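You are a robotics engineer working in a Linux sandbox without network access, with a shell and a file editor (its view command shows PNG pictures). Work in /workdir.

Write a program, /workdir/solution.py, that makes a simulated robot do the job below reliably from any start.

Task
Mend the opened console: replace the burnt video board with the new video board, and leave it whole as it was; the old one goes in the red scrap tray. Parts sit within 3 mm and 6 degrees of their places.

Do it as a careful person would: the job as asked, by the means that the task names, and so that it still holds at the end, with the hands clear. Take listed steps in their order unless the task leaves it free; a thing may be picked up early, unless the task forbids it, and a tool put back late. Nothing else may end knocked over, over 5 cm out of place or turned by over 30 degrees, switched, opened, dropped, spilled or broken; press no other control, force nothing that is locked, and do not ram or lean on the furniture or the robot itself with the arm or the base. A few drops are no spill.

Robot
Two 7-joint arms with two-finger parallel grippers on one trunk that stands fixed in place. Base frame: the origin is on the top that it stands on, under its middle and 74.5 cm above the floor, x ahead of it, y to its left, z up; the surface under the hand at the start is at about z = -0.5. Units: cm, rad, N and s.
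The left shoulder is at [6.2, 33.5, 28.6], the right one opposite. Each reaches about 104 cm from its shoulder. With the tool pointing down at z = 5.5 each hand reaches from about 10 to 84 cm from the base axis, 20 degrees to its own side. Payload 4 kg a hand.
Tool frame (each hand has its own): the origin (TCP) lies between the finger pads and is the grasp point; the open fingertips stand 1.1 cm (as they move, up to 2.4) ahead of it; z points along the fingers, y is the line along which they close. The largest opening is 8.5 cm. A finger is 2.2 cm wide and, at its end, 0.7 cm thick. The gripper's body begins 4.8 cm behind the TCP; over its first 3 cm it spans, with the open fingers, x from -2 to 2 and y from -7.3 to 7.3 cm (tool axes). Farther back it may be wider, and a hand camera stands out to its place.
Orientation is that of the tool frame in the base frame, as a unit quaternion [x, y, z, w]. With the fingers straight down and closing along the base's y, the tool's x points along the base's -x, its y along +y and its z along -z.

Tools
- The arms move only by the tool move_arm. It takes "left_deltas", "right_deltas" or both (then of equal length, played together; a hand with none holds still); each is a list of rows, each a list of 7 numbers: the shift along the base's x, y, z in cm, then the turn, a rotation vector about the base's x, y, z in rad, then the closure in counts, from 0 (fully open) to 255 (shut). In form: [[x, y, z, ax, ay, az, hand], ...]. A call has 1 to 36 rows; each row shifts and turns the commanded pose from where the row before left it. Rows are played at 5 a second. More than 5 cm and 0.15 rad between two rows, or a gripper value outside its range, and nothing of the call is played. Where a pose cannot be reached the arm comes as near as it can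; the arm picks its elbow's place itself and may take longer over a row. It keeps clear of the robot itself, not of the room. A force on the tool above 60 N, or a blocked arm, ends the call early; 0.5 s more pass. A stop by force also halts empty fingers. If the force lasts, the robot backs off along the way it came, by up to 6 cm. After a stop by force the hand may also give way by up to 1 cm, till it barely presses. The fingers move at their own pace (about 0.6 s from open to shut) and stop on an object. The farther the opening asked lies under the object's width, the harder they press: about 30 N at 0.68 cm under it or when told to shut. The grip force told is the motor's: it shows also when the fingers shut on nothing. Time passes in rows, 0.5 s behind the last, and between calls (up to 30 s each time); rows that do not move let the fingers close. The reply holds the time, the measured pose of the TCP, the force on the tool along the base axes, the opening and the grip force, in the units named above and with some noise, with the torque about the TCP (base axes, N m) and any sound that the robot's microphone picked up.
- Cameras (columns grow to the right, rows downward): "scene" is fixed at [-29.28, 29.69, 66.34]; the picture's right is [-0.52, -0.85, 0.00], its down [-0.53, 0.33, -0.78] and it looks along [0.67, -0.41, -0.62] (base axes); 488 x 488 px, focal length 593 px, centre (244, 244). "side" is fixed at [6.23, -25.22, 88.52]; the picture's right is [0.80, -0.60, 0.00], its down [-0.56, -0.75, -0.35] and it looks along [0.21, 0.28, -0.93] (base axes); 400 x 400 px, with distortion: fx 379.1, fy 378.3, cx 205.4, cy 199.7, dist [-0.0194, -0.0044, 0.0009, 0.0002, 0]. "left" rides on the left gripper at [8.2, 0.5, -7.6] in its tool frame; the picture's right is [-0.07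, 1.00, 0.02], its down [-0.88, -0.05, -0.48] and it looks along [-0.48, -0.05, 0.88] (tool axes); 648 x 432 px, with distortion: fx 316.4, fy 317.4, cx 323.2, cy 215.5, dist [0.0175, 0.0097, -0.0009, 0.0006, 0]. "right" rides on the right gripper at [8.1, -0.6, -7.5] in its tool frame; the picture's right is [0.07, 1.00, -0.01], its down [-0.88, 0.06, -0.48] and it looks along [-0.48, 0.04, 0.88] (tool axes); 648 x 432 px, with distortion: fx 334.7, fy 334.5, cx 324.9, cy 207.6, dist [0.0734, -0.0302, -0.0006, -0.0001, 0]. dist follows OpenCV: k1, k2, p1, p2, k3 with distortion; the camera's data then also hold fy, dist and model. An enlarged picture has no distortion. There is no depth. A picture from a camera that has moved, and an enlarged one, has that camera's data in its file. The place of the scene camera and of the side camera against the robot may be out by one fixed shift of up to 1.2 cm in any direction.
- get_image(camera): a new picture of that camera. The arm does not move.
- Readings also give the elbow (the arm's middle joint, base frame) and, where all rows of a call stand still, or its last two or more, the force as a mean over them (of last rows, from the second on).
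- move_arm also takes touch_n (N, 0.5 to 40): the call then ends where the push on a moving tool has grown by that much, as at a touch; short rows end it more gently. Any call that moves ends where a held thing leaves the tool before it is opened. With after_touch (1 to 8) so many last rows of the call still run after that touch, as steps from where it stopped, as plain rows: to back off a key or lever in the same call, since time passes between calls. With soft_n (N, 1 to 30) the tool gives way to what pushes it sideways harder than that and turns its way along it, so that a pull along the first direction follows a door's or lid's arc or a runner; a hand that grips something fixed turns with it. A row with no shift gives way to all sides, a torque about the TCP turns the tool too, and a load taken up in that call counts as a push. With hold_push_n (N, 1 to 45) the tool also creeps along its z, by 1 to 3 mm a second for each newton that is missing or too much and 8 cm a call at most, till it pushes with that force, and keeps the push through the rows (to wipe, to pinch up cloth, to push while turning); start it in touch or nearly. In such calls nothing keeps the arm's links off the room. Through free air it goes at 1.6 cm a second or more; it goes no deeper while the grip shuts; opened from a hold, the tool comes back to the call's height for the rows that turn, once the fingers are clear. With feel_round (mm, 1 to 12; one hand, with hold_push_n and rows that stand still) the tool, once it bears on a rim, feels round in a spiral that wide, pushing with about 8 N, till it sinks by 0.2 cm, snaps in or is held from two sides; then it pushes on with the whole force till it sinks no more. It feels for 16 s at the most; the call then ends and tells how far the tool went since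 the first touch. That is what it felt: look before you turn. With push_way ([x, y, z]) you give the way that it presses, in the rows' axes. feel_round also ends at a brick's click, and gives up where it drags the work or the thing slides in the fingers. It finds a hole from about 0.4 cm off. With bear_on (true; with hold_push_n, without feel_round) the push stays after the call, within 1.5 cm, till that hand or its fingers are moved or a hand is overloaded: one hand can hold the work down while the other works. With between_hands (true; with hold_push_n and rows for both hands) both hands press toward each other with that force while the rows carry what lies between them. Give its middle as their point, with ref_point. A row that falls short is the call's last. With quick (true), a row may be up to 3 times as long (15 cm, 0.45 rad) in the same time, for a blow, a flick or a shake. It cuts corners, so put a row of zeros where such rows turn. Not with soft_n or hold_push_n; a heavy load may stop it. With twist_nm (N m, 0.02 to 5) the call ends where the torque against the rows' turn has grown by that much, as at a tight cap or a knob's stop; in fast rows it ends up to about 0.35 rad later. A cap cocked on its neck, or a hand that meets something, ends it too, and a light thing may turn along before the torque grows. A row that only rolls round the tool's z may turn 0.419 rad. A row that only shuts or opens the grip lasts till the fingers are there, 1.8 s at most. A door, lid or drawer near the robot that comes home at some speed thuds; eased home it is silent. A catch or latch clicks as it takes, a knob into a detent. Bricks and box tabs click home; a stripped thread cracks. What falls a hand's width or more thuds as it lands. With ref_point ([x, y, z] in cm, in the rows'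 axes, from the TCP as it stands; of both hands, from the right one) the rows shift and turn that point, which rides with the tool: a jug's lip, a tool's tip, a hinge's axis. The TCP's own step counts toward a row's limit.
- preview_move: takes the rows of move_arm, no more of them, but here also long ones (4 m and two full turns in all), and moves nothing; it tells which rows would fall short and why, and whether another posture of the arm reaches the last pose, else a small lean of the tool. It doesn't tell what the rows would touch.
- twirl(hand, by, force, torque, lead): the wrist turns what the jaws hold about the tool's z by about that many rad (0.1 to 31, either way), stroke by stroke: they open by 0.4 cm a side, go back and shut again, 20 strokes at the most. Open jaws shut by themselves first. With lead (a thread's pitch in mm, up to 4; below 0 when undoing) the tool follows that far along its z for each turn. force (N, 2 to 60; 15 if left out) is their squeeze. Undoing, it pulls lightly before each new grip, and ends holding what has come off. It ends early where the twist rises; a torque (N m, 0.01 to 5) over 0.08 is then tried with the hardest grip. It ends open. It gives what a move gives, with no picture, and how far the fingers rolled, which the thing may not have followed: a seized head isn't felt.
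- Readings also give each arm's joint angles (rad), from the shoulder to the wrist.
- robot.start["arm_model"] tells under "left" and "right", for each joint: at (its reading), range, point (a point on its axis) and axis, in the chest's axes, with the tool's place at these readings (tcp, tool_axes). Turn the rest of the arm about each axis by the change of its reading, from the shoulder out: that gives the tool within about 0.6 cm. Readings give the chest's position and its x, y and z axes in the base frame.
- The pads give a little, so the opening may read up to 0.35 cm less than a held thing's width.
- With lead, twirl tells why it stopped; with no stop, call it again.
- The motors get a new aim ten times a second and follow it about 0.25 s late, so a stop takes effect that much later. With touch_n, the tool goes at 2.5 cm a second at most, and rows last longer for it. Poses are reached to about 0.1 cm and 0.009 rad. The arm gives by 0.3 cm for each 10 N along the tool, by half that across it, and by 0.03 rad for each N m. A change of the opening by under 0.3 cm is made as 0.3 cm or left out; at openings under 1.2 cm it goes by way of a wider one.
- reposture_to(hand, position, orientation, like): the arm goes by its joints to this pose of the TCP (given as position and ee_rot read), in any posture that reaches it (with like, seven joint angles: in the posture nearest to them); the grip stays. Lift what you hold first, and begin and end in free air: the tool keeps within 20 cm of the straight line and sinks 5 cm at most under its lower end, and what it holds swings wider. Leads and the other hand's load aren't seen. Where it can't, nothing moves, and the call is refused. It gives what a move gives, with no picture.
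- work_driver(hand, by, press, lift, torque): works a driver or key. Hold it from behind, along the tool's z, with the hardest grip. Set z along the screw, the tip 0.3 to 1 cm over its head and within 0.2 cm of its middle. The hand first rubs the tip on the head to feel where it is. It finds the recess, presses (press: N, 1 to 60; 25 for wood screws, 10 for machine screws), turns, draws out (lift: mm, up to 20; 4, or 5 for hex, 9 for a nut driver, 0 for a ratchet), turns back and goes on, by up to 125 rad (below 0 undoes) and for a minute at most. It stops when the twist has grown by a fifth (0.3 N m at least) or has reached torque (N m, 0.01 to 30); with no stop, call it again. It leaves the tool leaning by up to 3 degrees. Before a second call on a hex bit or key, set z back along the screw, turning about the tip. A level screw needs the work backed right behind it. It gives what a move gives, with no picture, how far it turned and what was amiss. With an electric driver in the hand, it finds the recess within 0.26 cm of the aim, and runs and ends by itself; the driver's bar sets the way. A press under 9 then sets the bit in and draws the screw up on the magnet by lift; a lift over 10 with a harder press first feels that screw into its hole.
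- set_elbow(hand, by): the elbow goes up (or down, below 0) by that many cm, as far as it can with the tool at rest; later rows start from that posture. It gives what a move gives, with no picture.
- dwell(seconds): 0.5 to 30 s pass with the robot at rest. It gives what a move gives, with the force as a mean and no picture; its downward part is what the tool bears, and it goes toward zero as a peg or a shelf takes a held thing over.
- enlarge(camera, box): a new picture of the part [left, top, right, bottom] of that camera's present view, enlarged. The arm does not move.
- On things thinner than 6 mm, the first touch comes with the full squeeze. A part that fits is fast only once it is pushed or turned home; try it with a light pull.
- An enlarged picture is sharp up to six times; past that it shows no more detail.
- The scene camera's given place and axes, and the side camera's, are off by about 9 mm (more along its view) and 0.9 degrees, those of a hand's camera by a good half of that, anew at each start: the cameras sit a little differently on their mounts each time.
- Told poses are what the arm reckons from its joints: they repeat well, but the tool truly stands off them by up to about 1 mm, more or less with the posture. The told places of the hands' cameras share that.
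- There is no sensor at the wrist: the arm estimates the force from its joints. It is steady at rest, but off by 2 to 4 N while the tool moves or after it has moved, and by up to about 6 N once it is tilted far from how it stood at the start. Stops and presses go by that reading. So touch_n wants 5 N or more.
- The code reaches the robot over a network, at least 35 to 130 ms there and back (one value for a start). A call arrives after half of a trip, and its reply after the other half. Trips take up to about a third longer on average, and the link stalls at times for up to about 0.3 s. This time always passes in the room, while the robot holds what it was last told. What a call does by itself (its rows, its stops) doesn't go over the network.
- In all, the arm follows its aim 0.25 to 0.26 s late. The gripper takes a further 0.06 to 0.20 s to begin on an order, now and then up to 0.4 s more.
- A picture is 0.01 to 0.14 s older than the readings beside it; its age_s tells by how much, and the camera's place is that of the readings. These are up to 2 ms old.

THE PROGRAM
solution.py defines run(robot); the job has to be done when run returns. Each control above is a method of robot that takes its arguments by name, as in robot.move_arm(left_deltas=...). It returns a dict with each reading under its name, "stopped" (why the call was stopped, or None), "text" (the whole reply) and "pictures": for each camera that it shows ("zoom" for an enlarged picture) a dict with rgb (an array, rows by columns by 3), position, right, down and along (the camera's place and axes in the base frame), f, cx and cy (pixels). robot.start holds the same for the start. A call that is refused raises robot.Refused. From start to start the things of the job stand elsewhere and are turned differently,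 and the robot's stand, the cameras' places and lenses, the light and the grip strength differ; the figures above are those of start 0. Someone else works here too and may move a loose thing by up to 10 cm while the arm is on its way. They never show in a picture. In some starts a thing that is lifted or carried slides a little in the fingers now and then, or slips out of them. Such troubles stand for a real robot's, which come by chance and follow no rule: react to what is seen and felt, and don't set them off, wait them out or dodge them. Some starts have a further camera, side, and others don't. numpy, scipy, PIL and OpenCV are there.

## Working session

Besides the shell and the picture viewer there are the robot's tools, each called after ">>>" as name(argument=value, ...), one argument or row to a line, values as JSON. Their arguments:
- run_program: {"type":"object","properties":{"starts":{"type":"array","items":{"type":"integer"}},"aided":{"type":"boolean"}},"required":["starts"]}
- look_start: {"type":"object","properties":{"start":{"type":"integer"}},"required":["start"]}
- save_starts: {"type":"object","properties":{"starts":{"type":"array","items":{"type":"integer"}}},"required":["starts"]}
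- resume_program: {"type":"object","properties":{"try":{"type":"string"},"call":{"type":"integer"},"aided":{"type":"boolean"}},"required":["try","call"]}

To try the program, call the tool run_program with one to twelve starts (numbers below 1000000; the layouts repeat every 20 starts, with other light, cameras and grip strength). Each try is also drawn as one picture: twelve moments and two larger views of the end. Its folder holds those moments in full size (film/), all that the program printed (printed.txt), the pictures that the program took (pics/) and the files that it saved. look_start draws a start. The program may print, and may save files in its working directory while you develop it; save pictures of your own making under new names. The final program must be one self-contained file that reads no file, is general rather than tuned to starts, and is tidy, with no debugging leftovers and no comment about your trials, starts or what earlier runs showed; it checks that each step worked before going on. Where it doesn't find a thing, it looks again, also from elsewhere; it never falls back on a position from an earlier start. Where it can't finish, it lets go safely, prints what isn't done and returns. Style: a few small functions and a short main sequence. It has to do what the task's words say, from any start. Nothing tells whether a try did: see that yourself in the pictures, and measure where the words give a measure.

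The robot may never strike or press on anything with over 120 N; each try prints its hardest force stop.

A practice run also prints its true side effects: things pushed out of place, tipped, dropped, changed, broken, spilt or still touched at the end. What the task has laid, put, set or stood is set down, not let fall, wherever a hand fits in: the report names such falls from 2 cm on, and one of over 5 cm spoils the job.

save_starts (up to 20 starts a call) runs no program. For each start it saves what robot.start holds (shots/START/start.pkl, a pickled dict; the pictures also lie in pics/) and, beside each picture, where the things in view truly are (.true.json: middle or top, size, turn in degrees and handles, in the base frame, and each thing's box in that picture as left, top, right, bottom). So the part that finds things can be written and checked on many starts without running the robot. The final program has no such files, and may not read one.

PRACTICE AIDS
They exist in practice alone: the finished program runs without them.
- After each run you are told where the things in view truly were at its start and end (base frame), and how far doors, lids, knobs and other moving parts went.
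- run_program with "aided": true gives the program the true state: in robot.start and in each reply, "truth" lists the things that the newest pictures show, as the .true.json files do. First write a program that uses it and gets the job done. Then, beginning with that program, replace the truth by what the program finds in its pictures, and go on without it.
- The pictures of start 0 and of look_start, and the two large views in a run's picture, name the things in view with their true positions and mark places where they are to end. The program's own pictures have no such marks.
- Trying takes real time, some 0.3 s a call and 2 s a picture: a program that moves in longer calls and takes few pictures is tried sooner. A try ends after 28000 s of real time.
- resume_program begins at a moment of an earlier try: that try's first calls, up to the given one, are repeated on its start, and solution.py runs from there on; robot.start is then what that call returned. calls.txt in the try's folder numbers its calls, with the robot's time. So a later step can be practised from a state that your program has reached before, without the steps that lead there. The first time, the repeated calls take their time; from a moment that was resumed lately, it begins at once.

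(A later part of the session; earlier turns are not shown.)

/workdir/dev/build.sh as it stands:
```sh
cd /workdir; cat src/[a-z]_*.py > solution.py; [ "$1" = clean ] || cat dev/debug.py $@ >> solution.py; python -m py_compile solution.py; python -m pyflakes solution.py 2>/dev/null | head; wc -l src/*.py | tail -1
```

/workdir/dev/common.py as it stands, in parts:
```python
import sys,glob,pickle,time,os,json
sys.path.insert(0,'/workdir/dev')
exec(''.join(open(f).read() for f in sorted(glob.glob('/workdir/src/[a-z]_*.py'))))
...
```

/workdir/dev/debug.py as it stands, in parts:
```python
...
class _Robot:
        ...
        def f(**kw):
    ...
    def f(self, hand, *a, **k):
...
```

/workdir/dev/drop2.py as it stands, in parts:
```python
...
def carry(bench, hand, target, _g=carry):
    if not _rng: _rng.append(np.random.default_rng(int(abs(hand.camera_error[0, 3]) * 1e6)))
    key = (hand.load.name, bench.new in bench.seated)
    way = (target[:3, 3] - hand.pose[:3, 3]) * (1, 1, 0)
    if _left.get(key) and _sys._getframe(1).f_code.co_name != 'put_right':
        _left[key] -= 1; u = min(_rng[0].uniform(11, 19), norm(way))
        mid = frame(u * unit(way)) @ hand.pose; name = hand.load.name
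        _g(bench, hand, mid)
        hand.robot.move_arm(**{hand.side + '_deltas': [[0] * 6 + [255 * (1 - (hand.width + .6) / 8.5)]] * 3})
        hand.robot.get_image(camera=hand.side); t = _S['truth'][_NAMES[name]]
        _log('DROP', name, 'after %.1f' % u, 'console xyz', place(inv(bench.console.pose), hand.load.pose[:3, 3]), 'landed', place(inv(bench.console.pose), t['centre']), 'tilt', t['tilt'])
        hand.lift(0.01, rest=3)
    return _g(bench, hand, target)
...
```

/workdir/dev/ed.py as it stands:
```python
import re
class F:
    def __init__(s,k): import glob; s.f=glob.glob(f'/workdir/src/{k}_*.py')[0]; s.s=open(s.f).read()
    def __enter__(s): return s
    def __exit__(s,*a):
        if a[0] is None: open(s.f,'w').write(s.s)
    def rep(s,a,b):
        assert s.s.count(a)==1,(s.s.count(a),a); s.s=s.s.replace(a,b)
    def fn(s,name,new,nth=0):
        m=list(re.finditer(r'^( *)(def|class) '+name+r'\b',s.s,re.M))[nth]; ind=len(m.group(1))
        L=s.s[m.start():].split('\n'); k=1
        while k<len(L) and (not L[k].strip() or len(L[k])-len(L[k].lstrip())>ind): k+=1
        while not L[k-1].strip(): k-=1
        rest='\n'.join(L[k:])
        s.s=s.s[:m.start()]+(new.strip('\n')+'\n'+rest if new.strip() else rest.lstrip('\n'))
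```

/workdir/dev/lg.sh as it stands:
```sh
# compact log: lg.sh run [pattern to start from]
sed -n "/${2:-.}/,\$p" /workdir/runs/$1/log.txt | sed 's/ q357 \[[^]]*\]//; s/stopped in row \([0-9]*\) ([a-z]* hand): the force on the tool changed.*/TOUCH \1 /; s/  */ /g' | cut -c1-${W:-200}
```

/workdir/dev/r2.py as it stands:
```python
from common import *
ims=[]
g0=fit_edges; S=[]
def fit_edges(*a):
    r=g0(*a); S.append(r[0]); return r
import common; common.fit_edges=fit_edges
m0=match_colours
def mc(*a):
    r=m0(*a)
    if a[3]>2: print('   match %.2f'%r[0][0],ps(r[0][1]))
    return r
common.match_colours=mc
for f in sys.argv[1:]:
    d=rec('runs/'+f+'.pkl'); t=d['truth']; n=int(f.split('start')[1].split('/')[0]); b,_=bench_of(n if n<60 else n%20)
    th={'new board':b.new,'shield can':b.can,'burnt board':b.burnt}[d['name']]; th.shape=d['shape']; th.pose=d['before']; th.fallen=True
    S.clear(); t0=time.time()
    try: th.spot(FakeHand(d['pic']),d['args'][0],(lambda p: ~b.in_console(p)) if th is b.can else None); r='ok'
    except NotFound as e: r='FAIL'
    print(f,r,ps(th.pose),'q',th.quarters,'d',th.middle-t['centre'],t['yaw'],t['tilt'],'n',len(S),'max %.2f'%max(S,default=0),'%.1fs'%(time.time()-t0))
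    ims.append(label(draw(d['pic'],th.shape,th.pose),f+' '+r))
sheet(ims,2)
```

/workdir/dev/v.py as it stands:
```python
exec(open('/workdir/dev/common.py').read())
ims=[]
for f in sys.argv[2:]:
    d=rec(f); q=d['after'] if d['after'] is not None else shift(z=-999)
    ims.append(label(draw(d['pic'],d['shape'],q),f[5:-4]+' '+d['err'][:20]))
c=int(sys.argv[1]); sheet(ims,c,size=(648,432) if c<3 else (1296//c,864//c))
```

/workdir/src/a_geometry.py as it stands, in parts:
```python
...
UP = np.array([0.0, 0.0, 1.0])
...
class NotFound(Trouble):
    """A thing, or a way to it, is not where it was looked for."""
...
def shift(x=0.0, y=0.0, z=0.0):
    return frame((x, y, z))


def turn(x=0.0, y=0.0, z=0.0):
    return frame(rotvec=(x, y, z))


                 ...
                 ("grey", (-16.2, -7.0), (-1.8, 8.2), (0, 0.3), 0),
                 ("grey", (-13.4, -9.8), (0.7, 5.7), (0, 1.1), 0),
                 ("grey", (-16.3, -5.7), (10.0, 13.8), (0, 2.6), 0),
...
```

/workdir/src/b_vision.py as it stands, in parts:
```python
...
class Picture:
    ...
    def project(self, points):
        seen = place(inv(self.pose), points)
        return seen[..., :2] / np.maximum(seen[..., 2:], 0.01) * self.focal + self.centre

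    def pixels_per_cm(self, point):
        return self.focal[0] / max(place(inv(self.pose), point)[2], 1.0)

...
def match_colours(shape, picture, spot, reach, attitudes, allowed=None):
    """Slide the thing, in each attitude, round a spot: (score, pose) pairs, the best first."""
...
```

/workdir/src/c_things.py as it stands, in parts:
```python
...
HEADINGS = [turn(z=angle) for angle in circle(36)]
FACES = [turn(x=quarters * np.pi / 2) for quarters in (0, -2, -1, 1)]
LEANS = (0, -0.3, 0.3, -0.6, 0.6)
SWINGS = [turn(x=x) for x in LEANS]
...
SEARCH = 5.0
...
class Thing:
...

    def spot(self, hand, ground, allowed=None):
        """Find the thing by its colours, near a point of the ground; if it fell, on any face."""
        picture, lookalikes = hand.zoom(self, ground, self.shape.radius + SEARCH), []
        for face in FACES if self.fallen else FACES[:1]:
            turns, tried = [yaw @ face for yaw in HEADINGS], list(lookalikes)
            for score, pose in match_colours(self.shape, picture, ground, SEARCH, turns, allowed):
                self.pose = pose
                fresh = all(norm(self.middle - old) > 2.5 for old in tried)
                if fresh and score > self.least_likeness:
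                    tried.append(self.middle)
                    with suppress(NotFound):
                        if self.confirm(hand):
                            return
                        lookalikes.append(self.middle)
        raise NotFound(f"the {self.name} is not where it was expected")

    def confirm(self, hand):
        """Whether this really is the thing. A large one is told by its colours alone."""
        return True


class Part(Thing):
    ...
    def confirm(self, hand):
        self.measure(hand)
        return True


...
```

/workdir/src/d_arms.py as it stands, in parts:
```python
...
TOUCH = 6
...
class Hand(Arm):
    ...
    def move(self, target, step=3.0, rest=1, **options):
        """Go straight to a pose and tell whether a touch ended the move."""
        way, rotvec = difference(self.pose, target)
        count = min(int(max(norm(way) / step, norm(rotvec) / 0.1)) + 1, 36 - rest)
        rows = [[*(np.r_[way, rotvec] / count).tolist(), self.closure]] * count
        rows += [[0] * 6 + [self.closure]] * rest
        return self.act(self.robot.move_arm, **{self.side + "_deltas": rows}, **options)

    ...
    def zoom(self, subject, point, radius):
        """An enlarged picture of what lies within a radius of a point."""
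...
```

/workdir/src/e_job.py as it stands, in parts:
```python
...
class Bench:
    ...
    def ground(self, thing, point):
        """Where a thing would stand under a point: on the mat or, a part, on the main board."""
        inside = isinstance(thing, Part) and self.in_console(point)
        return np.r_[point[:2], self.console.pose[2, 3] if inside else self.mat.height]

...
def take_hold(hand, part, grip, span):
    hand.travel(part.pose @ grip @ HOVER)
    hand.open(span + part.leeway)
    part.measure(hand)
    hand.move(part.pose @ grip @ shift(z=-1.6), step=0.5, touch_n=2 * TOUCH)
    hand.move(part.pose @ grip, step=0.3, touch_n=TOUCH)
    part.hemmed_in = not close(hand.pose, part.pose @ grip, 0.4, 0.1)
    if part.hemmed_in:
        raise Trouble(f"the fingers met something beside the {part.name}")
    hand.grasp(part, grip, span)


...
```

```bash
cd /workdir && grep -n -B9 -m1 "TROUBLE in take_hold" runs/032_start74/log.txt | cut -c1-220 | sed 's/  */ /g'; for s in 74 94 114 85 87 90; do echo == $s; grep -E "DROP|TROUBLE in (take_hold|put_right|roll_on|set_down|carry)|> put_right|FAILED|SPOT (burnt|console)" runs/032_start$s/log.txt | sed 's/  */ /g; s/\[[0-9. ]*\] TRUE/ TRUE/' | cut -c1-190; done
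```

```text
71- 72 81.4 > take_hold left shield can
72- 73 84.2 repo l dq 0.00 -> [33.78, -15.18, 15.6] F [0.0, -1.9, -1.6] w 8.52 q357 [-0. 0. 1.05] 
73- 74 86.7 repo l dq 0.04 -> [36.65, -10.13, 15.56] F [0.4, -0.5, -1.5] w 8.52 q357 [-0.04 0.02 1.64] 
74- 75 87.9 repo l dq 0.05 -> [36.67, -10.04, 8.98] F [1.3, 1.0, -0.5] w 8.52 q357 [-0.05 0.04 1.63] 
75- 76 88.9 move l [-0.02 -0.06 0.06] -> [36.63, -10.15, 9.13] F [0.1, 1.2, 2.0] w 8.52 q357 [-0.04 0.04 1.62] 
76- 77 90.7 move l [0. 0. 0.] -> [36.63, -10.15, 9.13] F [0.5, 1.2, 2.1] w 7.04 q357 [-0.04 0.04 1.62] 
77- 78 90.7 MEASURE shield can [36.65 -10.10 2.56] y-59.5 t0.0 => [36.60 -10.10 2.55] y-59.5 t0.1 [] TRUE d [-0.1 0.09 0.13] y -60.0 t 0
78- 79 92.4 move l [ 0. 0.03 -1.99] -> [36.64, -10.11, 7.08] F [-0.2, 1.5, -2.7] w 7.04 q357 [-0.05 0.04 1.63] 
79- 80 93.6 move l [-0.03 0. -1.55] -> [36.63, -10.11, 6.78] F [0.3, -1.8, -1.3] w 7.04 q357 [-0.05 0.04 1.62] stopped in row 3 (left hand): the force on the tool changed by as much as was asked; the commanded 
80: 80 93.6 TROUBLE in take_hold the fingers met something beside the shield can
== 74
 11 11.5 SPOT console None => [37.68 -9.89 1.70] y-60.0 t0.0  TRUE d [ 0.99 0.09 -0.75] y -60.0 t 0
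 80 93.6 TROUBLE in take_hold the fingers met something beside the shield can
 96 114.2 SPOT console [36.65 -10.10 2.56] y-59.5 t0.0 => [36.59 -10.82 2.56] y-60.0 t0.0  TRUE d [-0.02 -0.6 0.13] y -60.0 t 0
191 252.1 TROUBLE in carry the burnt board has slipped
204 268.2 SPOT console [36.60 -10.12 2.62] y-59.5 t0.0 => [36.54 -10.09 2.56] y-60.0 t0.0  TRUE d [-0.06 0.13 0.13] y -60.0 t 0
226 290.5 SPOT burnt board [35.82 5.67 6.19] y-59.7 t0.1 => [36.27 6.05 2.93] y-61.0 t0.0  TRUE d [-0.13 0.15 0.13] y -61.0 t 0
233 294.4 SPOT burnt board [36.27 6.05 2.93] y-61.0 t0.0 => [36.27 6.03 2.92] y-61.1 t0.0  TRUE d [-0.13 0.13 0.11] y -61.0 t 0
264 330.8 SPOT burnt board [34.28 18.21 1.29] y-41.3 t1.9 => [34.28 18.22 1.25] y-41.5 t0.0  TRUE d [-0.12 0.02 0.14] y -42.0 t 0
297 370.8 TROUBLE in carry the new board has slipped
312 390.2 SPOT console [36.69 -10.23 2.36] y-59.3 t0.0 => [37.34 -9.46 2.56] y-60.0 t0.0  TRUE d [0.33 0.16 0.13] y -63.0 t 0
== 94
 11 22.7 SPOT console None => [37.18 -9.17 1.70] y-60.0 t0.0  TRUE d [ 0.49 0.81 -0.75] y -60.0 t 0
151 199.2 DROP burnt board after 15.5 console xyz [-13.6 6.9 3.48] landed [-13.54 7.74 0.95] tilt 0
160 210.3 SPOT console [36.66 -10.20 2.55] y-59.7 t0.0 => [36.62 -10.18 2.46] y-60.0 t0.0  TRUE d [ 0.02 -0.04 0.04] y -60.0 t 0
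185 235.0 SPOT burnt board [35.75 5.02 6.02] y-59.9 t0.6 => [36.42 5.38 2.87] y-52.4 t0.0  TRUE d [-0.08 -0.02 0.06] y -53.0 t 0
190 238.2 SPOT burnt board [36.42 5.38 2.87] y-52.4 t0.0 => [36.43 5.35 2.87] y-52.4 t0.0  TRUE d [-0.07 -0.05 0.07] y -53.0 t 0
220 276.1 SPOT burnt board [35.02 18.52 1.15] y-40.5 t0.3 => [35.03 18.53 1.14] y-40.5 t0.0  TRUE d [-0.07 -0.07 0.03] y -41.0 t 0
== 114
 16 18.9 SPOT console None => [37.64 -9.21 1.70] y-60.0 t0.0  TRUE d [ 0.95 0.77 -0.75] y -60.0 t 0
164 210.7 DROP burnt board after 15.7 console xyz [-13.89 7.01 3.47] landed [-13.78 7.34 1.45] tilt 26
179 229.3 SPOT console [36.61 -10.20 2.65] y-59.7 t0.0 => [36.58 -10.18 2.52] y-60.0 t0.0  TRUE d [-0.03 -0.06 0.1 ] y -60.0 t 0
202 252.2 SPOT burnt board [35.66 5.32 6.12] y-59.6 t0.5 => [35.72 5.30 3.56] y-58.5 t24.8  TRUE d [-0.03 0.05 0.08] y -59.0 t 26
207 255.6 SPOT burnt board [35.72 5.30 3.56] y-58.5 t24.8 => [35.69 5.33 3.54] y-58.5 t24.6  TRUE d [-0.06 0.08 0.07] y -59.0 t 26
239 294.6 SPOT burnt board [34.70 18.73 1.27] y-70.4 t0.4 => [34.70 18.77 1.20] y-70.3 t0.0  TRUE d [-0.1 -0.03 0.1 ] y -70.0 t 0
== 85
 11 12.1 SPOT console None => [35.63 -8.62 1.70] y-80.0 t0.0  TRUE d [ 0.77 -0.28 -0.65] y -81.0 t 0
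150 201.5 DROP burnt board after 14.1 console xyz [-13.24 4.66 2.48] landed [-13.09 4.63 2.02] tilt 0
159 213.8 SPOT console [34.69 -8.46 2.48] y-81.0 t0.0 => [34.79 -8.54 2.40] y-80.0 t0.0  TRUE d [ 0.16 -0.02 0.09] y -81.0 t 0
188 243.6 SPOT burnt board [37.21 5.34 4.97] y-80.7 t0.3 => the burnt board is not where it was expected  TRUE d [-4.34 0.54 -0.67] y -80.0 t 0
201 258.5 SPOT burnt board [37.21 5.34 4.97] y-80.7 t0.3 => the burnt board is not where it was expected  TRUE d [-4.43 -0.17 -0.67] y -80.0 t 0
214 273.9 SPOT burnt board [37.21 5.34 4.97] y-80.7 t0.3 => the burnt board is not where it was expected  TRUE d [-4.96 -0.21 -0.67] y -80.0 t 0
231 291.2 SPOT burnt board [37.21 5.34 4.97] y-80.7 t0.3 => the burnt board is not where it was expected  TRUE d [-4.39 1.15 -2.31] y -80.0 t 0
249 310.9 SPOT burnt board [37.21 5.34 4.97] y-80.7 t0.3 => the burnt board is not where it was expected  TRUE d [10.03 -4.52 -0.67] y -80.0 t 0
262 334.0 SPOT burnt board [37.21 5.34 4.97] y-80.7 t0.3 => the burnt board is not where it was expected  TRUE d [-4.79 0.98 -2.31] y -80.0 t 0
276 359.6 SPOT burnt board [37.21 5.34 4.97] y-80.7 t0.3 => the burnt board is not where it was expected  TRUE d [ 3.97 0.06 -0.67] y -80.0 t 0
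== 87
 9 8.2 SPOT console None => [33.56 -6.57 1.70] y-90.0 t0.0  TRUE d [ 0.16 -0.57 -0.65] y -94.0 t 0
157 216.5 DROP burnt board after 11.9 console xyz [-11.49 2.91 2.41] landed [-11.5 2.97 2.19] tilt 0
171 235.0 SPOT console [32.83 -5.73 2.31] y-94.5 t0.0 => [32.48 -6.24 2.38] y-90.0 t0.0  TRUE d [-0.63 0.01 0.07] y -94.0 t 0
194 259.1 SPOT burnt board [36.64 5.48 4.72] y-94.8 t0.5 => [36.64 5.49 3.76] y-95.9 t0.0  TRUE d [-0.06 -0.01 -0.03] y -96.0 t 0
198 260.8 SPOT burnt board [36.64 5.49 3.76] y-95.9 t0.0 => [36.65 5.50 3.74] y-95.9 t0.0  TRUE d [-0.05 -0. -0.06] y -96.0 t 0
227 304.4 SPOT burnt board [41.39 19.08 0.83] y-81.1 t0.1 => [41.41 19.08 0.90] y-81.3 t0.0  TRUE d [ 0.01 -0.02 0.01] y -81.0 t 0
== 90
 11 12.2 SPOT console None => [34.67 -1.39 1.70] y-70.0 t0.0  TRUE d [ 0.9 0.42 -0.65] y -75.0 t 0
173 226.2 DROP burnt board after 13.4 console xyz [-12.81 3.66 2.46] landed [-12.88 3.67 2.02] tilt 0
181 236.5 SPOT console [33.39 -1.49 2.48] y-75.0 t0.0 => [34.67 -1.85 2.47] y-70.0 t0.0  TRUE d [ 0.9 -0.04 0.12] y -75.0 t 0
199 253.1 SPOT burnt board [33.60 11.83 5.02] y-75.2 t0.0 => [33.64 11.84 3.81] y-75.7 t0.5  TRUE d [ 0.03 -0.05 -0.02] y -75.0 t 0
204 263.6 SPOT burnt board [33.64 11.84 3.81] y-75.7 t0.5 => [33.65 11.87 3.78] y-75.6 t0.0  TRUE d [ 0.05 -0.03 -0.05] y -75.0 t 0
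233 306.5 SPOT burnt board [33.77 26.38 1.10] y-57.4 t0.4 => [33.80 26.41 1.11] y-58.1 t0.0  TRUE d [0. 0.01 0.08] y -58.0 t 0
```

```bash
cd /workdir && grep -n -B24 -m1 "SPOT burnt" runs/032_start85/log.txt | cut -c1-200 | sed 's/  */ /g' | head -14; ls runs/032_start85/*burnt*.pkl | head -8; sed -n '/^297 /,$p' runs/032_start74/log.txt | grep -v "repo\|choose\|match" | sed 's/  */ /g; s/q357 \[[^]]*\]//' | cut -c1-170 | head -50; python dev/v.py 2 $(ls runs/032_start85/*spot_burnt*.pkl | head -2) $(ls runs/032_start85/1[78]*measure_burnt*.pkl | head -2)
```

```text
212-180 242.6 repo l dq 0.02 -> [35.76, 6.89, 11.74] F [1.9, -0.5, 1.2] w 8.5 q357 [-0.02 0.01 2.41] 
213-181 243.6 move l [-0.02 -0.03 0. ] -> [35.69, 6.81, 11.71] F [1.9, 0.9, -0.1] w 8.5 q357 [-0.02 0.01 2.41] 
214-182 243.6 match charred reach 5.0 1.04 [38.39 5.21 2.26] y-70.0 t0.0
215-183 243.6 match charred reach 1.5 1.14 [37.89 5.00 2.94] y-81.5 t17.2
216-183 243.6 match charred reach 1.5 0.87 [38.82 5.27 2.94] y98.5 t17.2
217-183 243.6 MEASURE burnt board [38.39 5.21 2.26] y-70.0 t0.0 => the burnt board is not where it was expected [0.31 0.3 0.26 0.33 0.29 0.23 0.19 0.35 0.44 0.37 0.34 0.3 0.29 0.37 0.42 0.28 0.24
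218-184 243.6 match charred reach 1.5 0.92 [35.30 4.45 3.95] y-128.5 t38.0
219-184 243.6 match charred reach 1.5 0.81 [34.36 4.26 3.95] y51.5 t38.0
220-184 243.6 MEASURE burnt board [35.75 3.76 2.26] y-140.0 t0.0 => the burnt board is not where it was expected [0.2 0.22 0.21 0.22 0.21 0.19 0.17 0.24 0.24 0.24 0.26 0.25 0.27 0.29 0.29 0.24 0.2
221-184 243.6 match charred reach 5.0 0.07 [35.49 1.92 3.67] y-90.0 t180.0
222-184 243.6 match charred reach 5.0 0.91 [34.83 4.05 3.83] y70.0 t90.0
223-185 243.6 match charred reach 1.5 0.98 [34.79 4.28 4.19] y70.0 t73.2
224-185 243.6 match charred reach 1.5 0.79 [34.73 4.55 3.81] y-144.9 t49.8
225-185 243.6 MEASURE burnt board [34.83 4.05 3.83] y70.0 t90.0 => the burnt board is not where it was expected [0.28 0.27 0.27 0.25 0.26 0.28 0.25 0.24 0.23 0.24 0.21 0.21 0.17 0.15 0.2 0.26 0.22
runs/032_start85/124_measure_burnt.pkl
runs/032_start85/144_measure_burnt.pkl
runs/032_start85/182_spot_burnt.pkl
runs/032_start85/183_measure_burnt.pkl
runs/032_start85/184_measure_burnt.pkl
runs/032_start85/185_measure_burnt.pkl
runs/032_start85/186_measure_burnt.pkl
runs/032_start85/187_measure_burnt.pkl
297 370.8 TROUBLE in carry the new board has slipped
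297 370.8 TROUBLE in line_up the new board has slipped
297 370.8 TROUBLE in enter_seat the new board has slipped
297 370.8 TROUBLE in fit the new board has slipped
297 370.8 > empty_hands
298 372.2 move l [0. 0. 8.99] -> [39.31, -8.79, 16.82] F [1.8, 0.0, -0.9] w 0.0  
299 373.2 move r [0. 0. 1.99] -> [29.09, -39.76, 16.81] F [-1.6, -0.8, -0.4] w 8.52  
299 373.2 > find_seat
299 373.2 > find console
304 379.9 move l [ 0.01 -0.02 0.02] -> [21.99, 9.27, 14.81] F [2.3, -0.2, -0.6] w 0.0  
311 390.2 move r [0.03 0.01 0.02] -> [45.49, -2.99, 25.7] F [-1.8, -0.3, 0.3] w 8.52  
312 390.2 SPOT console [36.69 -10.23 2.36] y-59.3 t0.0 => [37.34 -9.46 2.56] y-60.0 t0.0 [] TRUE d [0.33 0.16 0.13] y -63.0 t 0
316 397.4 move r [0.04 0.03 0.06] -> [37.4, -8.54, 10.37] F [0.2, -0.6, 1.1] w 8.52  
317 397.4 MEASURE socket [36.69 -10.23 2.36] y-59.3 t0.0 => [36.57 -9.27 2.40] y-63.0 t17.0 [0.27 0.23 0.28 0.16 0.67 0.17 0.45 0.7 0.4 0.57 0.4 0.65 0.42 0.82 0.68 0.59 
317 397.4 > fit new board
317 397.4 > pick_up new board
317 397.4 > find new board
320 401.3 move r [0. 0.05 0.01] -> [39.88, -8.29, 12.5] F [-0.9, -0.6, 0.4] w 8.52  
322 401.3 MEASURE new board [40.26 -10.57 2.40] y-60.0 t0.0 => [40.29 -10.74 2.70] y-59.8 t6.9 [0.53 0.52 0.9 ] TRUE d [-0.04 0. 0.08] y -60.0 t 7
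323 401.3 SPOT new board [38.70 -9.15 4.91] y-59.5 t0.4 => [40.29 -10.74 2.70] y-59.8 t6.9 [0.53 0.52 0.9 ] TRUE d [-0.04 0. 0.08] y -60.0 t 7
323 401.3 > take_hold left new board
329 409.4 move r [0.01 0. 0. ] -> [36.01, -39.74, 14.8] F [0.6, -0.9, -0.4] w 8.52  
334 416.3 move l [0.03 0.02 0.08] -> [41.54, -10.0, 9.07] F [-1.0, -0.5, -1.2] w 0.0  
335 418.4 move l [0. 0. 0.] -> [41.53, -10.01, 9.06] F [-1.1, -0.3, -1.4] w 4.28  
336 418.4 MEASURE new board [40.29 -10.74 2.70] y-59.8 t6.9 => [40.24 -10.64 2.79] y-59.9 t6.9 [0.91] TRUE d [-0.09 0.1 0.17] y -60.0 t 7
337 420.1 move l [-0.25 -0.02 -1.86] -> [41.38, -10.09, 7.2] F [-0.2, 0.3, 0.0] w 4.28  
338 422.1 move l [-0.25 -0.06 -1.61] -> [41.05, -10.12, 5.54] F [1.1, 0.9, -2.1] w 4.28  
339 423.9 move l [0. 0. 0.] -> [41.06, -10.13, 5.56] F [-0.9, -1.2, 1.8] w 3.32  
340 425.7 move l [0. 0. 1.6] -> [41.09, -10.1, 7.21] F [0.2, 1.3, -1.8] w 3.32  
341 425.7 MEASURE new board [40.22 -10.60 4.41] y-59.8 t6.7 => [40.23 -10.60 4.41] y-59.7 t6.7 [0.8] TRUE d [-0.1 0.04 0.09] y -60.0 t 7
341 425.7 > enter_seat left
341 425.7 > line_up left
341 425.7 > carry left
344 429.1 move l [-0.04 -0.03 -0.07] -> [39.17, -7.96, 7.67] F [0.4, 0.0, -1.5] w 3.32  
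345 429.1 MEASURE socket [36.57 -9.27 2.40] y-63.0 t0.0 => [36.71 -9.32 2.45] y-62.6 t0.0 [0.97]
346 429.1 MEASURE new board [38.61 -8.26 4.76] y-62.6 t0.1 => [38.60 -8.26 4.76] y-62.7 t0.1 [0.85] TRUE d [-0.1 0.04 0.05] y -63.0 t 0
347 430.8 move l [-1.9 -1.06 0. ] -> [37.27, -8.96, 7.75] F [1.9, 1.2, 0.2] w 3.32  
348 432.2 move l [ 0.02 -0.05 -1.12] -> [37.28, -9.04, 6.61] F [0.9, -0.1, -0.6] w 3.32  
349 432.2 MEASURE new board [36.70 -9.34 3.73] y-62.7 t0.3 => [36.70 -9.32 3.71] y-62.7 t0.4 [0.8] TRUE d [-0.11 0.08 0.11] y -63.0 t 0
350 435.0 move l [ 0.02 0.01 -1.46] -> [37.27, -9.06, 5.96] F [-0.1, 1.1, -0.6] w 3.32  stopped in row 10 (left hand): the force on the tool changed by as much as was ask
351 435.0 MEASURE new board [36.67 -9.38 3.10] y-62.7 t0.1 => [36.68 -9.36 3.05] y-62.6 t0.1 [0.77] TRUE d [-0.12 0.03 0.15] y -63.0 t 0
352 436.5 move l [ 0. 0. -0.3] -> [37.27, -9.08, 5.95] F [-0.6, 2.6, 4.8] w 3.32  
353 438.1 move l [-0.01 0.03 -0.3 ] -> [37.27, -9.08, 5.94] F [-2.3, 3.2, 9.8] w 3.32  
354 439.7 move l [-0.04 0.04 -0.3 ] -> [37.27, -9.08, 5.93] F [-2.2, 3.1, 12.9] w 3.32  
355 441.3 move l [-0.04 0.04 -0.3 ] -> [37.27, -9.08, 5.92] F [-2.9, 5.1, 18.0] w 3.32  
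356 442.9 move l [-0.06 0.08 -0.3 ] -> [37.23, -9.06, 5.81] F [-5.4, 3.6, 20.2] w 3.32  heard: snap
357 444.7 move l [ 0.11 -0.2 1.39] -> [37.22, -9.07, 5.81] F [-1.2, 0.2, -4.8] w 3.32  
358 446.2 move l [0. 0. 0.] -> [37.24, -9.07, 5.89] F [-0.1, 0.7, -2.5] w 4.36  
359 447.8 move l [0.01 0. 3. ] -> [37.26, -9.05, 8.88] F [1.7, 1.8, -1.6] w 4.36  
360 447.8 MEASURE new board [36.62 -9.39 2.94] y-62.7 t0.1 => [36.65 -9.36 2.94] y-62.7 t0.1 [0.87] TRUE d [-0.05 0.04 0.13] y -63.0 t 0
```

View /tmp/a.png

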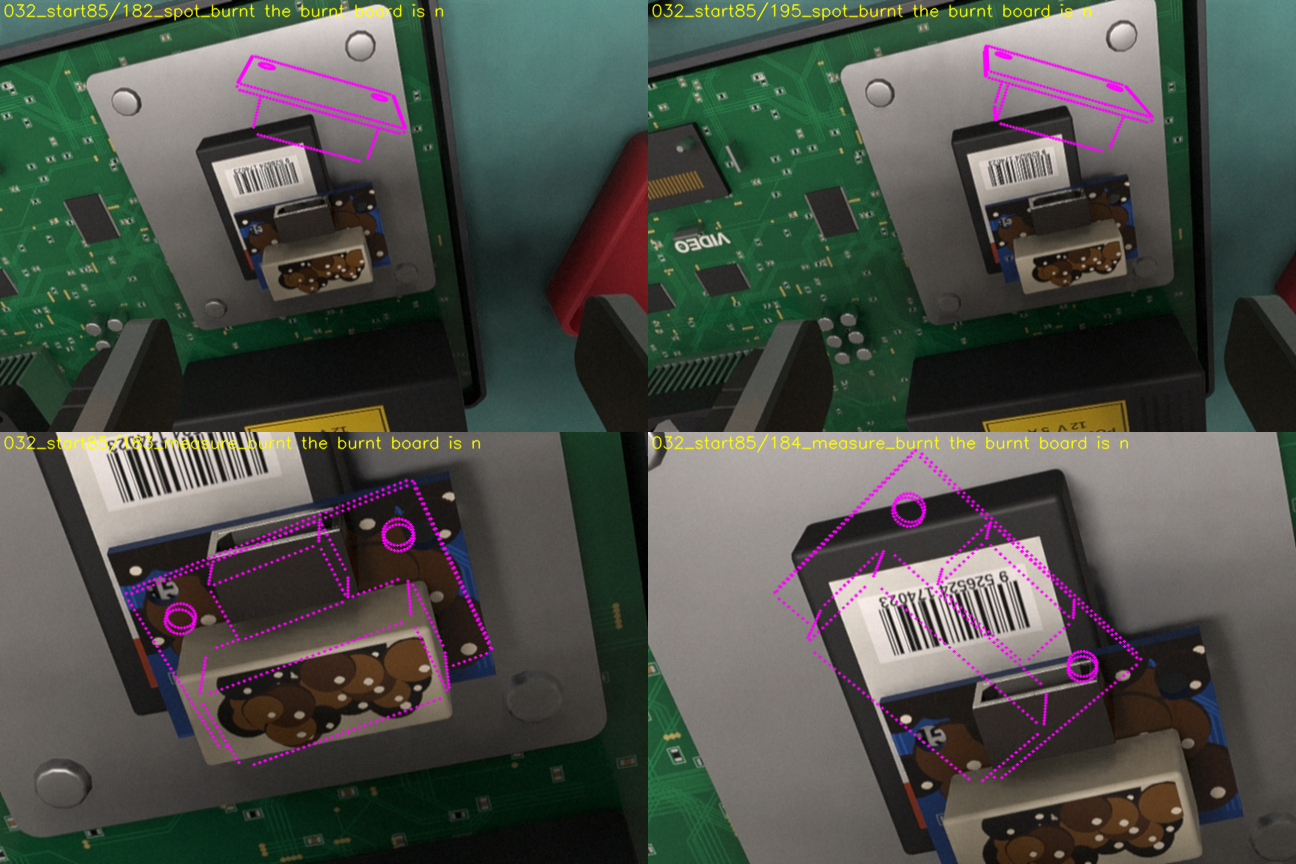

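```bash
cd /workdir && sed -n '/^265 /,/^298 /p' runs/032_start74/log.txt | grep -v "choose\|match" | sed 's/  */ /g; s/q357 \[[^]]*\]//' | cut -c1-190 | tail -32; grep -c . /dev/null; ls runs/032_start74/2[789]*pkl; python dev/v.py 2 $(ls runs/032_start74/2[789]*pkl | tail -4)
```

```text
275 340.6 repo r dq 0.04 -> [48.66, -22.38, 14.84] F [-0.4, -1.0, -0.2] w 8.52  
276 342.1 repo r dq 0.04 -> [42.14, -28.16, 14.81] F [0.3, 0.5, 1.4] w 8.52  
277 343.3 repo r dq 0.04 -> [35.52, -34.03, 14.82] F [1.3, -1.3, -0.4] w 8.52  
278 344.8 repo r dq 0.03 -> [28.92, -39.78, 14.83] F [0.4, -1.0, -0.3] w 8.52  
279 345.7 move r [ 0.08 0.03 -0.03] -> [29.09, -39.75, 14.81] F [-0.2, -0.8, 0.0] w 8.52  
280 346.7 repo l dq 0.04 -> [32.56, 17.56, 11.8] F [-1.7, 0.1, -2.1] w 8.52  
281 348.1 repo l dq 0.01 -> [35.84, 9.6, 11.8] F [-1.2, -0.4, 0.2] w 8.52  
282 349.5 repo l dq 0.04 -> [39.06, 1.6, 11.78] F [0.2, -0.7, -1.5] w 8.52  
283 351.0 repo l dq 0.01 -> [42.33, -6.37, 11.82] F [0.3, 0.1, -0.5] w 8.52  
284 352.8 repo l dq 0.01 -> [45.58, -14.31, 11.71] F [0.2, 0.6, -1.1] w 8.52  
285 354.8 repo l dq 0.00 -> [48.84, -22.33, 11.8] F [-1.9, 0.8, -1.4] w 8.52  
286 355.8 repo l dq 0.00 -> [48.84, -22.21, 7.16] F [0.1, -1.2, -1.3] w 8.52  
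287 356.8 move l [-0.01 -0.07 0.02] -> [48.77, -22.31, 7.19] F [-0.3, -0.9, -1.3] w 8.52  
288 358.6 move l [0. 0. 0.] -> [48.87, -22.34, 7.18] F [0.7, 1.3, -2.3] w 4.32  
289 358.6 MEASURE new board [48.23 -22.57 0.78] y-64.3 t0.0 => [48.21 -22.43 0.81] y-64.4 t0.0 [0.92] TRUE d [0.01 0.07 0.1 ] y -65.0 t 0
290 360.3 move l [-0.06 0.2 -1.87] -> [48.73, -22.17, 5.35] F [0.4, 0.7, 1.6] w 4.32  
291 362.3 move l [ 0.08 0.03 -1.64] -> [48.76, -22.11, 3.66] F [0.2, 0.4, -1.3] w 4.32  
292 364.1 move l [0. 0. 0.] -> [48.77, -22.12, 3.7] F [0.6, 0.3, -1.3] w 3.32  
293 365.9 move l [0. 0. 1.6] -> [48.78, -22.11, 5.32] F [-0.9, -1.6, -1.2] w 3.32  
294 365.9 MEASURE new board [48.17 -22.40 2.42] y-64.5 t0.2 => [48.17 -22.42 2.38] y-64.4 t0.2 [0.81] TRUE d [-0.03 0.08 0.07] y -64.0 t 0
294 365.9 > enter_seat left
294 365.9 > line_up left
294 365.9 > carry left
295 367.0 repo l dq 0.02 -> [48.82, -22.13, 7.78] F [-0.2, 0.1, -0.5] w 3.32  
296 368.9 repo l dq 0.01 -> [44.03, -15.42, 7.82] F [0.5, -0.5, -1.2] w 3.32  
297 370.8 repo l dq 0.01 -> [39.27, -8.77, 7.81] F [1.0, -0.7, -1.5] w 0.0  stopped (left hand): the held thing left the tool; the commanded pose is now the measured one
297 370.8 TROUBLE in carry the new board has slipped
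297 370.8 TROUBLE in line_up the new board has slipped
297 370.8 TROUBLE in enter_seat the new board has slipped
297 370.8 TROUBLE in fit the new board has slipped
297 370.8 > empty_hands
298 372.2 move l [0. 0. 8.99] -> [39.31, -8.79, 16.82] F [1.8, 0.0, -0.9] w 0.0  
0
runs/032_start74/272_spot_new.pkl
runs/032_start74/273_measure_new.pkl
runs/032_start74/289_measure_new.pkl
runs/032_start74/294_measure_new.pkl
```

View /tmp/a.png

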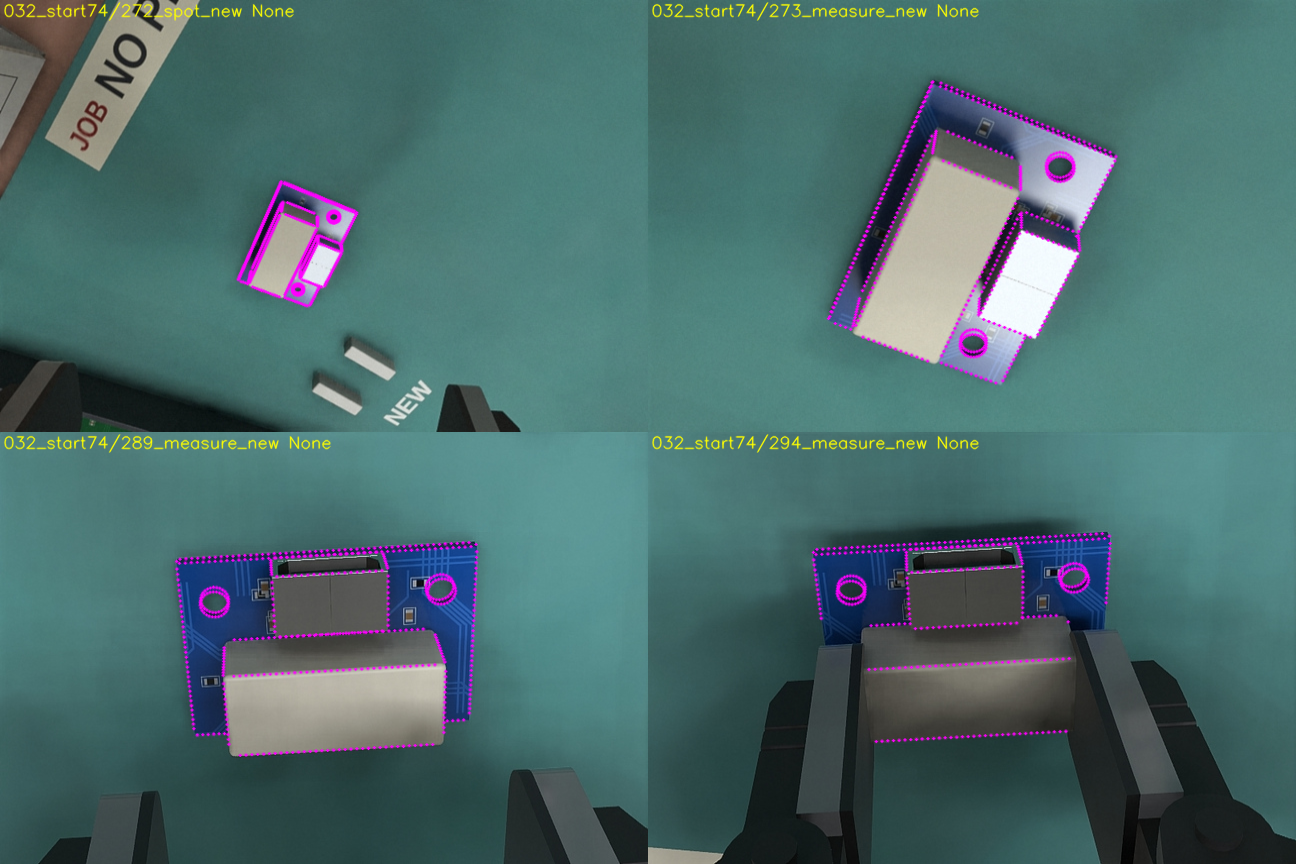

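```bash
cd /workdir && cat > /tmp/e.py <<'E'
import sys; sys.path.insert(0,'/workdir/dev')
from ed import F
with F('a') as f:
    f.rep('(0.7, 5.7), (0, 1.1), 0)','(0.7, 5.7), (0, 1.3), 0)')
with F('c') as f:
    f.rep('''FACES = [turn(x=quarters * np.pi / 2) for quarters in (0, -2, -1, 1)]
''','''LANDINGS = [(turn(x=quarters * np.pi / 2), rise * UP) for quarters, rise
            in ((0, 0), (0, 1.4), (2, 0), (0, 2.8), (2, 1.4), (-1, 0), (1, 0))]
''')
    f.fn('spot','''
    def spot(self, hand, ground, allowed=None):
        """Find the thing by its colours, near a point of the ground.

        If it fell, it may lie on any face and on top of something.
        """
        picture, lookalikes = hand.zoom(self, ground, self.shape.radius + SEARCH), []
        for face, rise in LANDINGS if self.fallen else LANDINGS[:1]:
            turns, tried = [yaw @ face for yaw in HEADINGS], list(lookalikes)
            matches = match_colours(self.shape, picture, ground + rise, SEARCH, turns, allowed)
            for score, self.pose in matches:
                pixel, apart = picture.project(self.middle), 2.5 * picture.pixels_per_cm(ground)
                if score > self.least_likeness and all(norm(pixel - old) > apart for old in tried):
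                    tried.append(pixel)
                    with suppress(NotFound):
                        if self.confirm(hand):
                            return
                        lookalikes.append(pixel)
        raise NotFound(f"the {self.name} is not where it was expected")
''')
with F('e') as f:
    f.rep('''    hand.move(part.pose @ grip @ shift(z=-1.6), step=0.5, touch_n=2 * TOUCH)
    hand.move(part.pose @ grip, step=0.3, touch_n=TOUCH)
''','''    for short in (1.6, 0):
        hand.move(part.pose @ grip @ shift(z=-short), step=0.3, touch_n=1.5 * TOUCH)
''')
E
python /tmp/e.py; grep -n FACES src/*.py dev/*.py; python dev/r2.py 032_start85/182_spot_burnt 032_start85/195_spot_burnt 030_start74/775_spot_burnt 030_start74/1003_spot_burnt 030_start74/1032_spot_burnt $(cat /tmp/boards /tmp/cans) 2>&1 | grep -v match | cut -c1-170
```

```text
032_start85/182_spot_burnt ok [37.24 5.28 3.88] yaw -80.1 tilt 0.0 q 0 d [0.04  0.082 0.083] -80.0 0 n 81 max 0.64 5.3s
032_start85/195_spot_burnt ok [37.23 5.27 3.86] yaw -80.0 tilt 0.0 q 0 d [0.035 0.072 0.066] -80.0 0 n 81 max 0.72 5.2s
030_start74/775_spot_burnt FAIL [48.28 -22.84 2.22] yaw -160.0 tilt 90.0 q 1 d [ 10.542 -27.784  -1.279] -54.0 11 n 27 max 0.71 1.9s
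030_start74/1003_spot_burnt FAIL [56.43 -12.51 2.22] yaw 70.0 tilt 90.0 q 1 d [ 19.584 -18.35   -1.279] -54.0 11 n 297 max 0.43 19.6s
030_start74/1032_spot_burnt FAIL [55.91 -7.43 2.22] yaw 70.0 tilt 90.0 q 1 d [ 19.063 -13.266  -1.279] -54.0 11 n 378 max 0.44 24.9s
022_start33/361_spot_new ok [36.84 -16.86 2.21] yaw 136.5 tilt 41.0 q 0 d [-0.038 -0.009  0.326] 137.0 42 n 27 max 0.76 1.8s
022_start33/371_spot_new ok [36.83 -16.89 2.19] yaw 136.5 tilt 41.2 q 0 d [-0.049 -0.033  0.305] 137.0 42 n 27 max 0.77 1.8s
022_start35/348_spot_new ok [38.46 -12.42 2.11] yaw 4.0 tilt 180.0 q -2 d [-0.035 -0.117  0.304] 4.0 180 n 1 max 0.93 0.1s
022_start35/376_spot_new ok [38.43 -12.34 2.06] yaw -176.0 tilt 180.0 q -2 d [-0.072 -0.036  0.253] 4.0 180 n 1 max 0.78 0.1s
022_start36/306_spot_new ok [38.62 -15.03 2.64] yaw 26.7 tilt 42.8 q 0 d [ 0.019 -0.052  0.11 ] 27.0 43 n 8 max 0.86 0.5s
022_start36/326_spot_new ok [38.61 -15.03 2.62] yaw 26.7 tilt 42.7 q 0 d [ 0.018 -0.054  0.085] 27.0 43 n 8 max 0.89 0.5s
021_start26/455_spot_shield ok [19.29 -1.45 1.87] yaw -115.8 tilt 170.2 q -2 d [ 0.081 -0.055 -0.528] -116.0 168 n 3 max 0.94 0.2s
021_start26/1234_spot_shield ok [19.29 -1.42 1.94] yaw -115.0 tilt 165.0 q -2 d [ 0.168  0.038 -0.433] -116.0 168 n 16 max 0.93 0.6s
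021_start26/994_spot_shield ok [19.29 -1.34 2.15] yaw -115.8 tilt 170.4 q -2 d [ 0.073  0.042 -0.25 ] -116.0 168 n 27 max 0.84 1.0s
022_start32/600_spot_shield ok [18.75 -9.46 2.58] yaw -84.8 tilt 180.0 q -2 d [-0.047  0.041 -0.245] -85.0 180 n 27 max 0.75 1.3s
022_start34/592_spot_shield ok [28.49 -16.85 2.50] yaw -59.2 tilt 180.0 q -2 d [ 0.086 -0.052 -0.39 ] -59.0 180 n 2 max 0.91 0.2s
022_start36/452_spot_shield ok [21.07 -2.57 2.56] yaw -109.5 tilt 180.0 q -2 d [ 0.07   0.033 -0.237] -109.0 180 n 6 max 0.87 0.4s
```

```bash
cd /workdir && cat > /tmp/e.py <<'E'
import sys; sys.path.insert(0,'/workdir/dev')
from ed import F
with F('c') as f:
    f.rep('''            for score, self.pose in matches:
''','''            for score, pose in matches:
                self.pose = pose
''')
E
python /tmp/e.py; sed -i 's/uniform(11, 19), norm(way))/uniform(15, 25), norm(way))/' dev/drop2.py; sh dev/build.sh dev/drop2.py
```

```text
 1469 total
```

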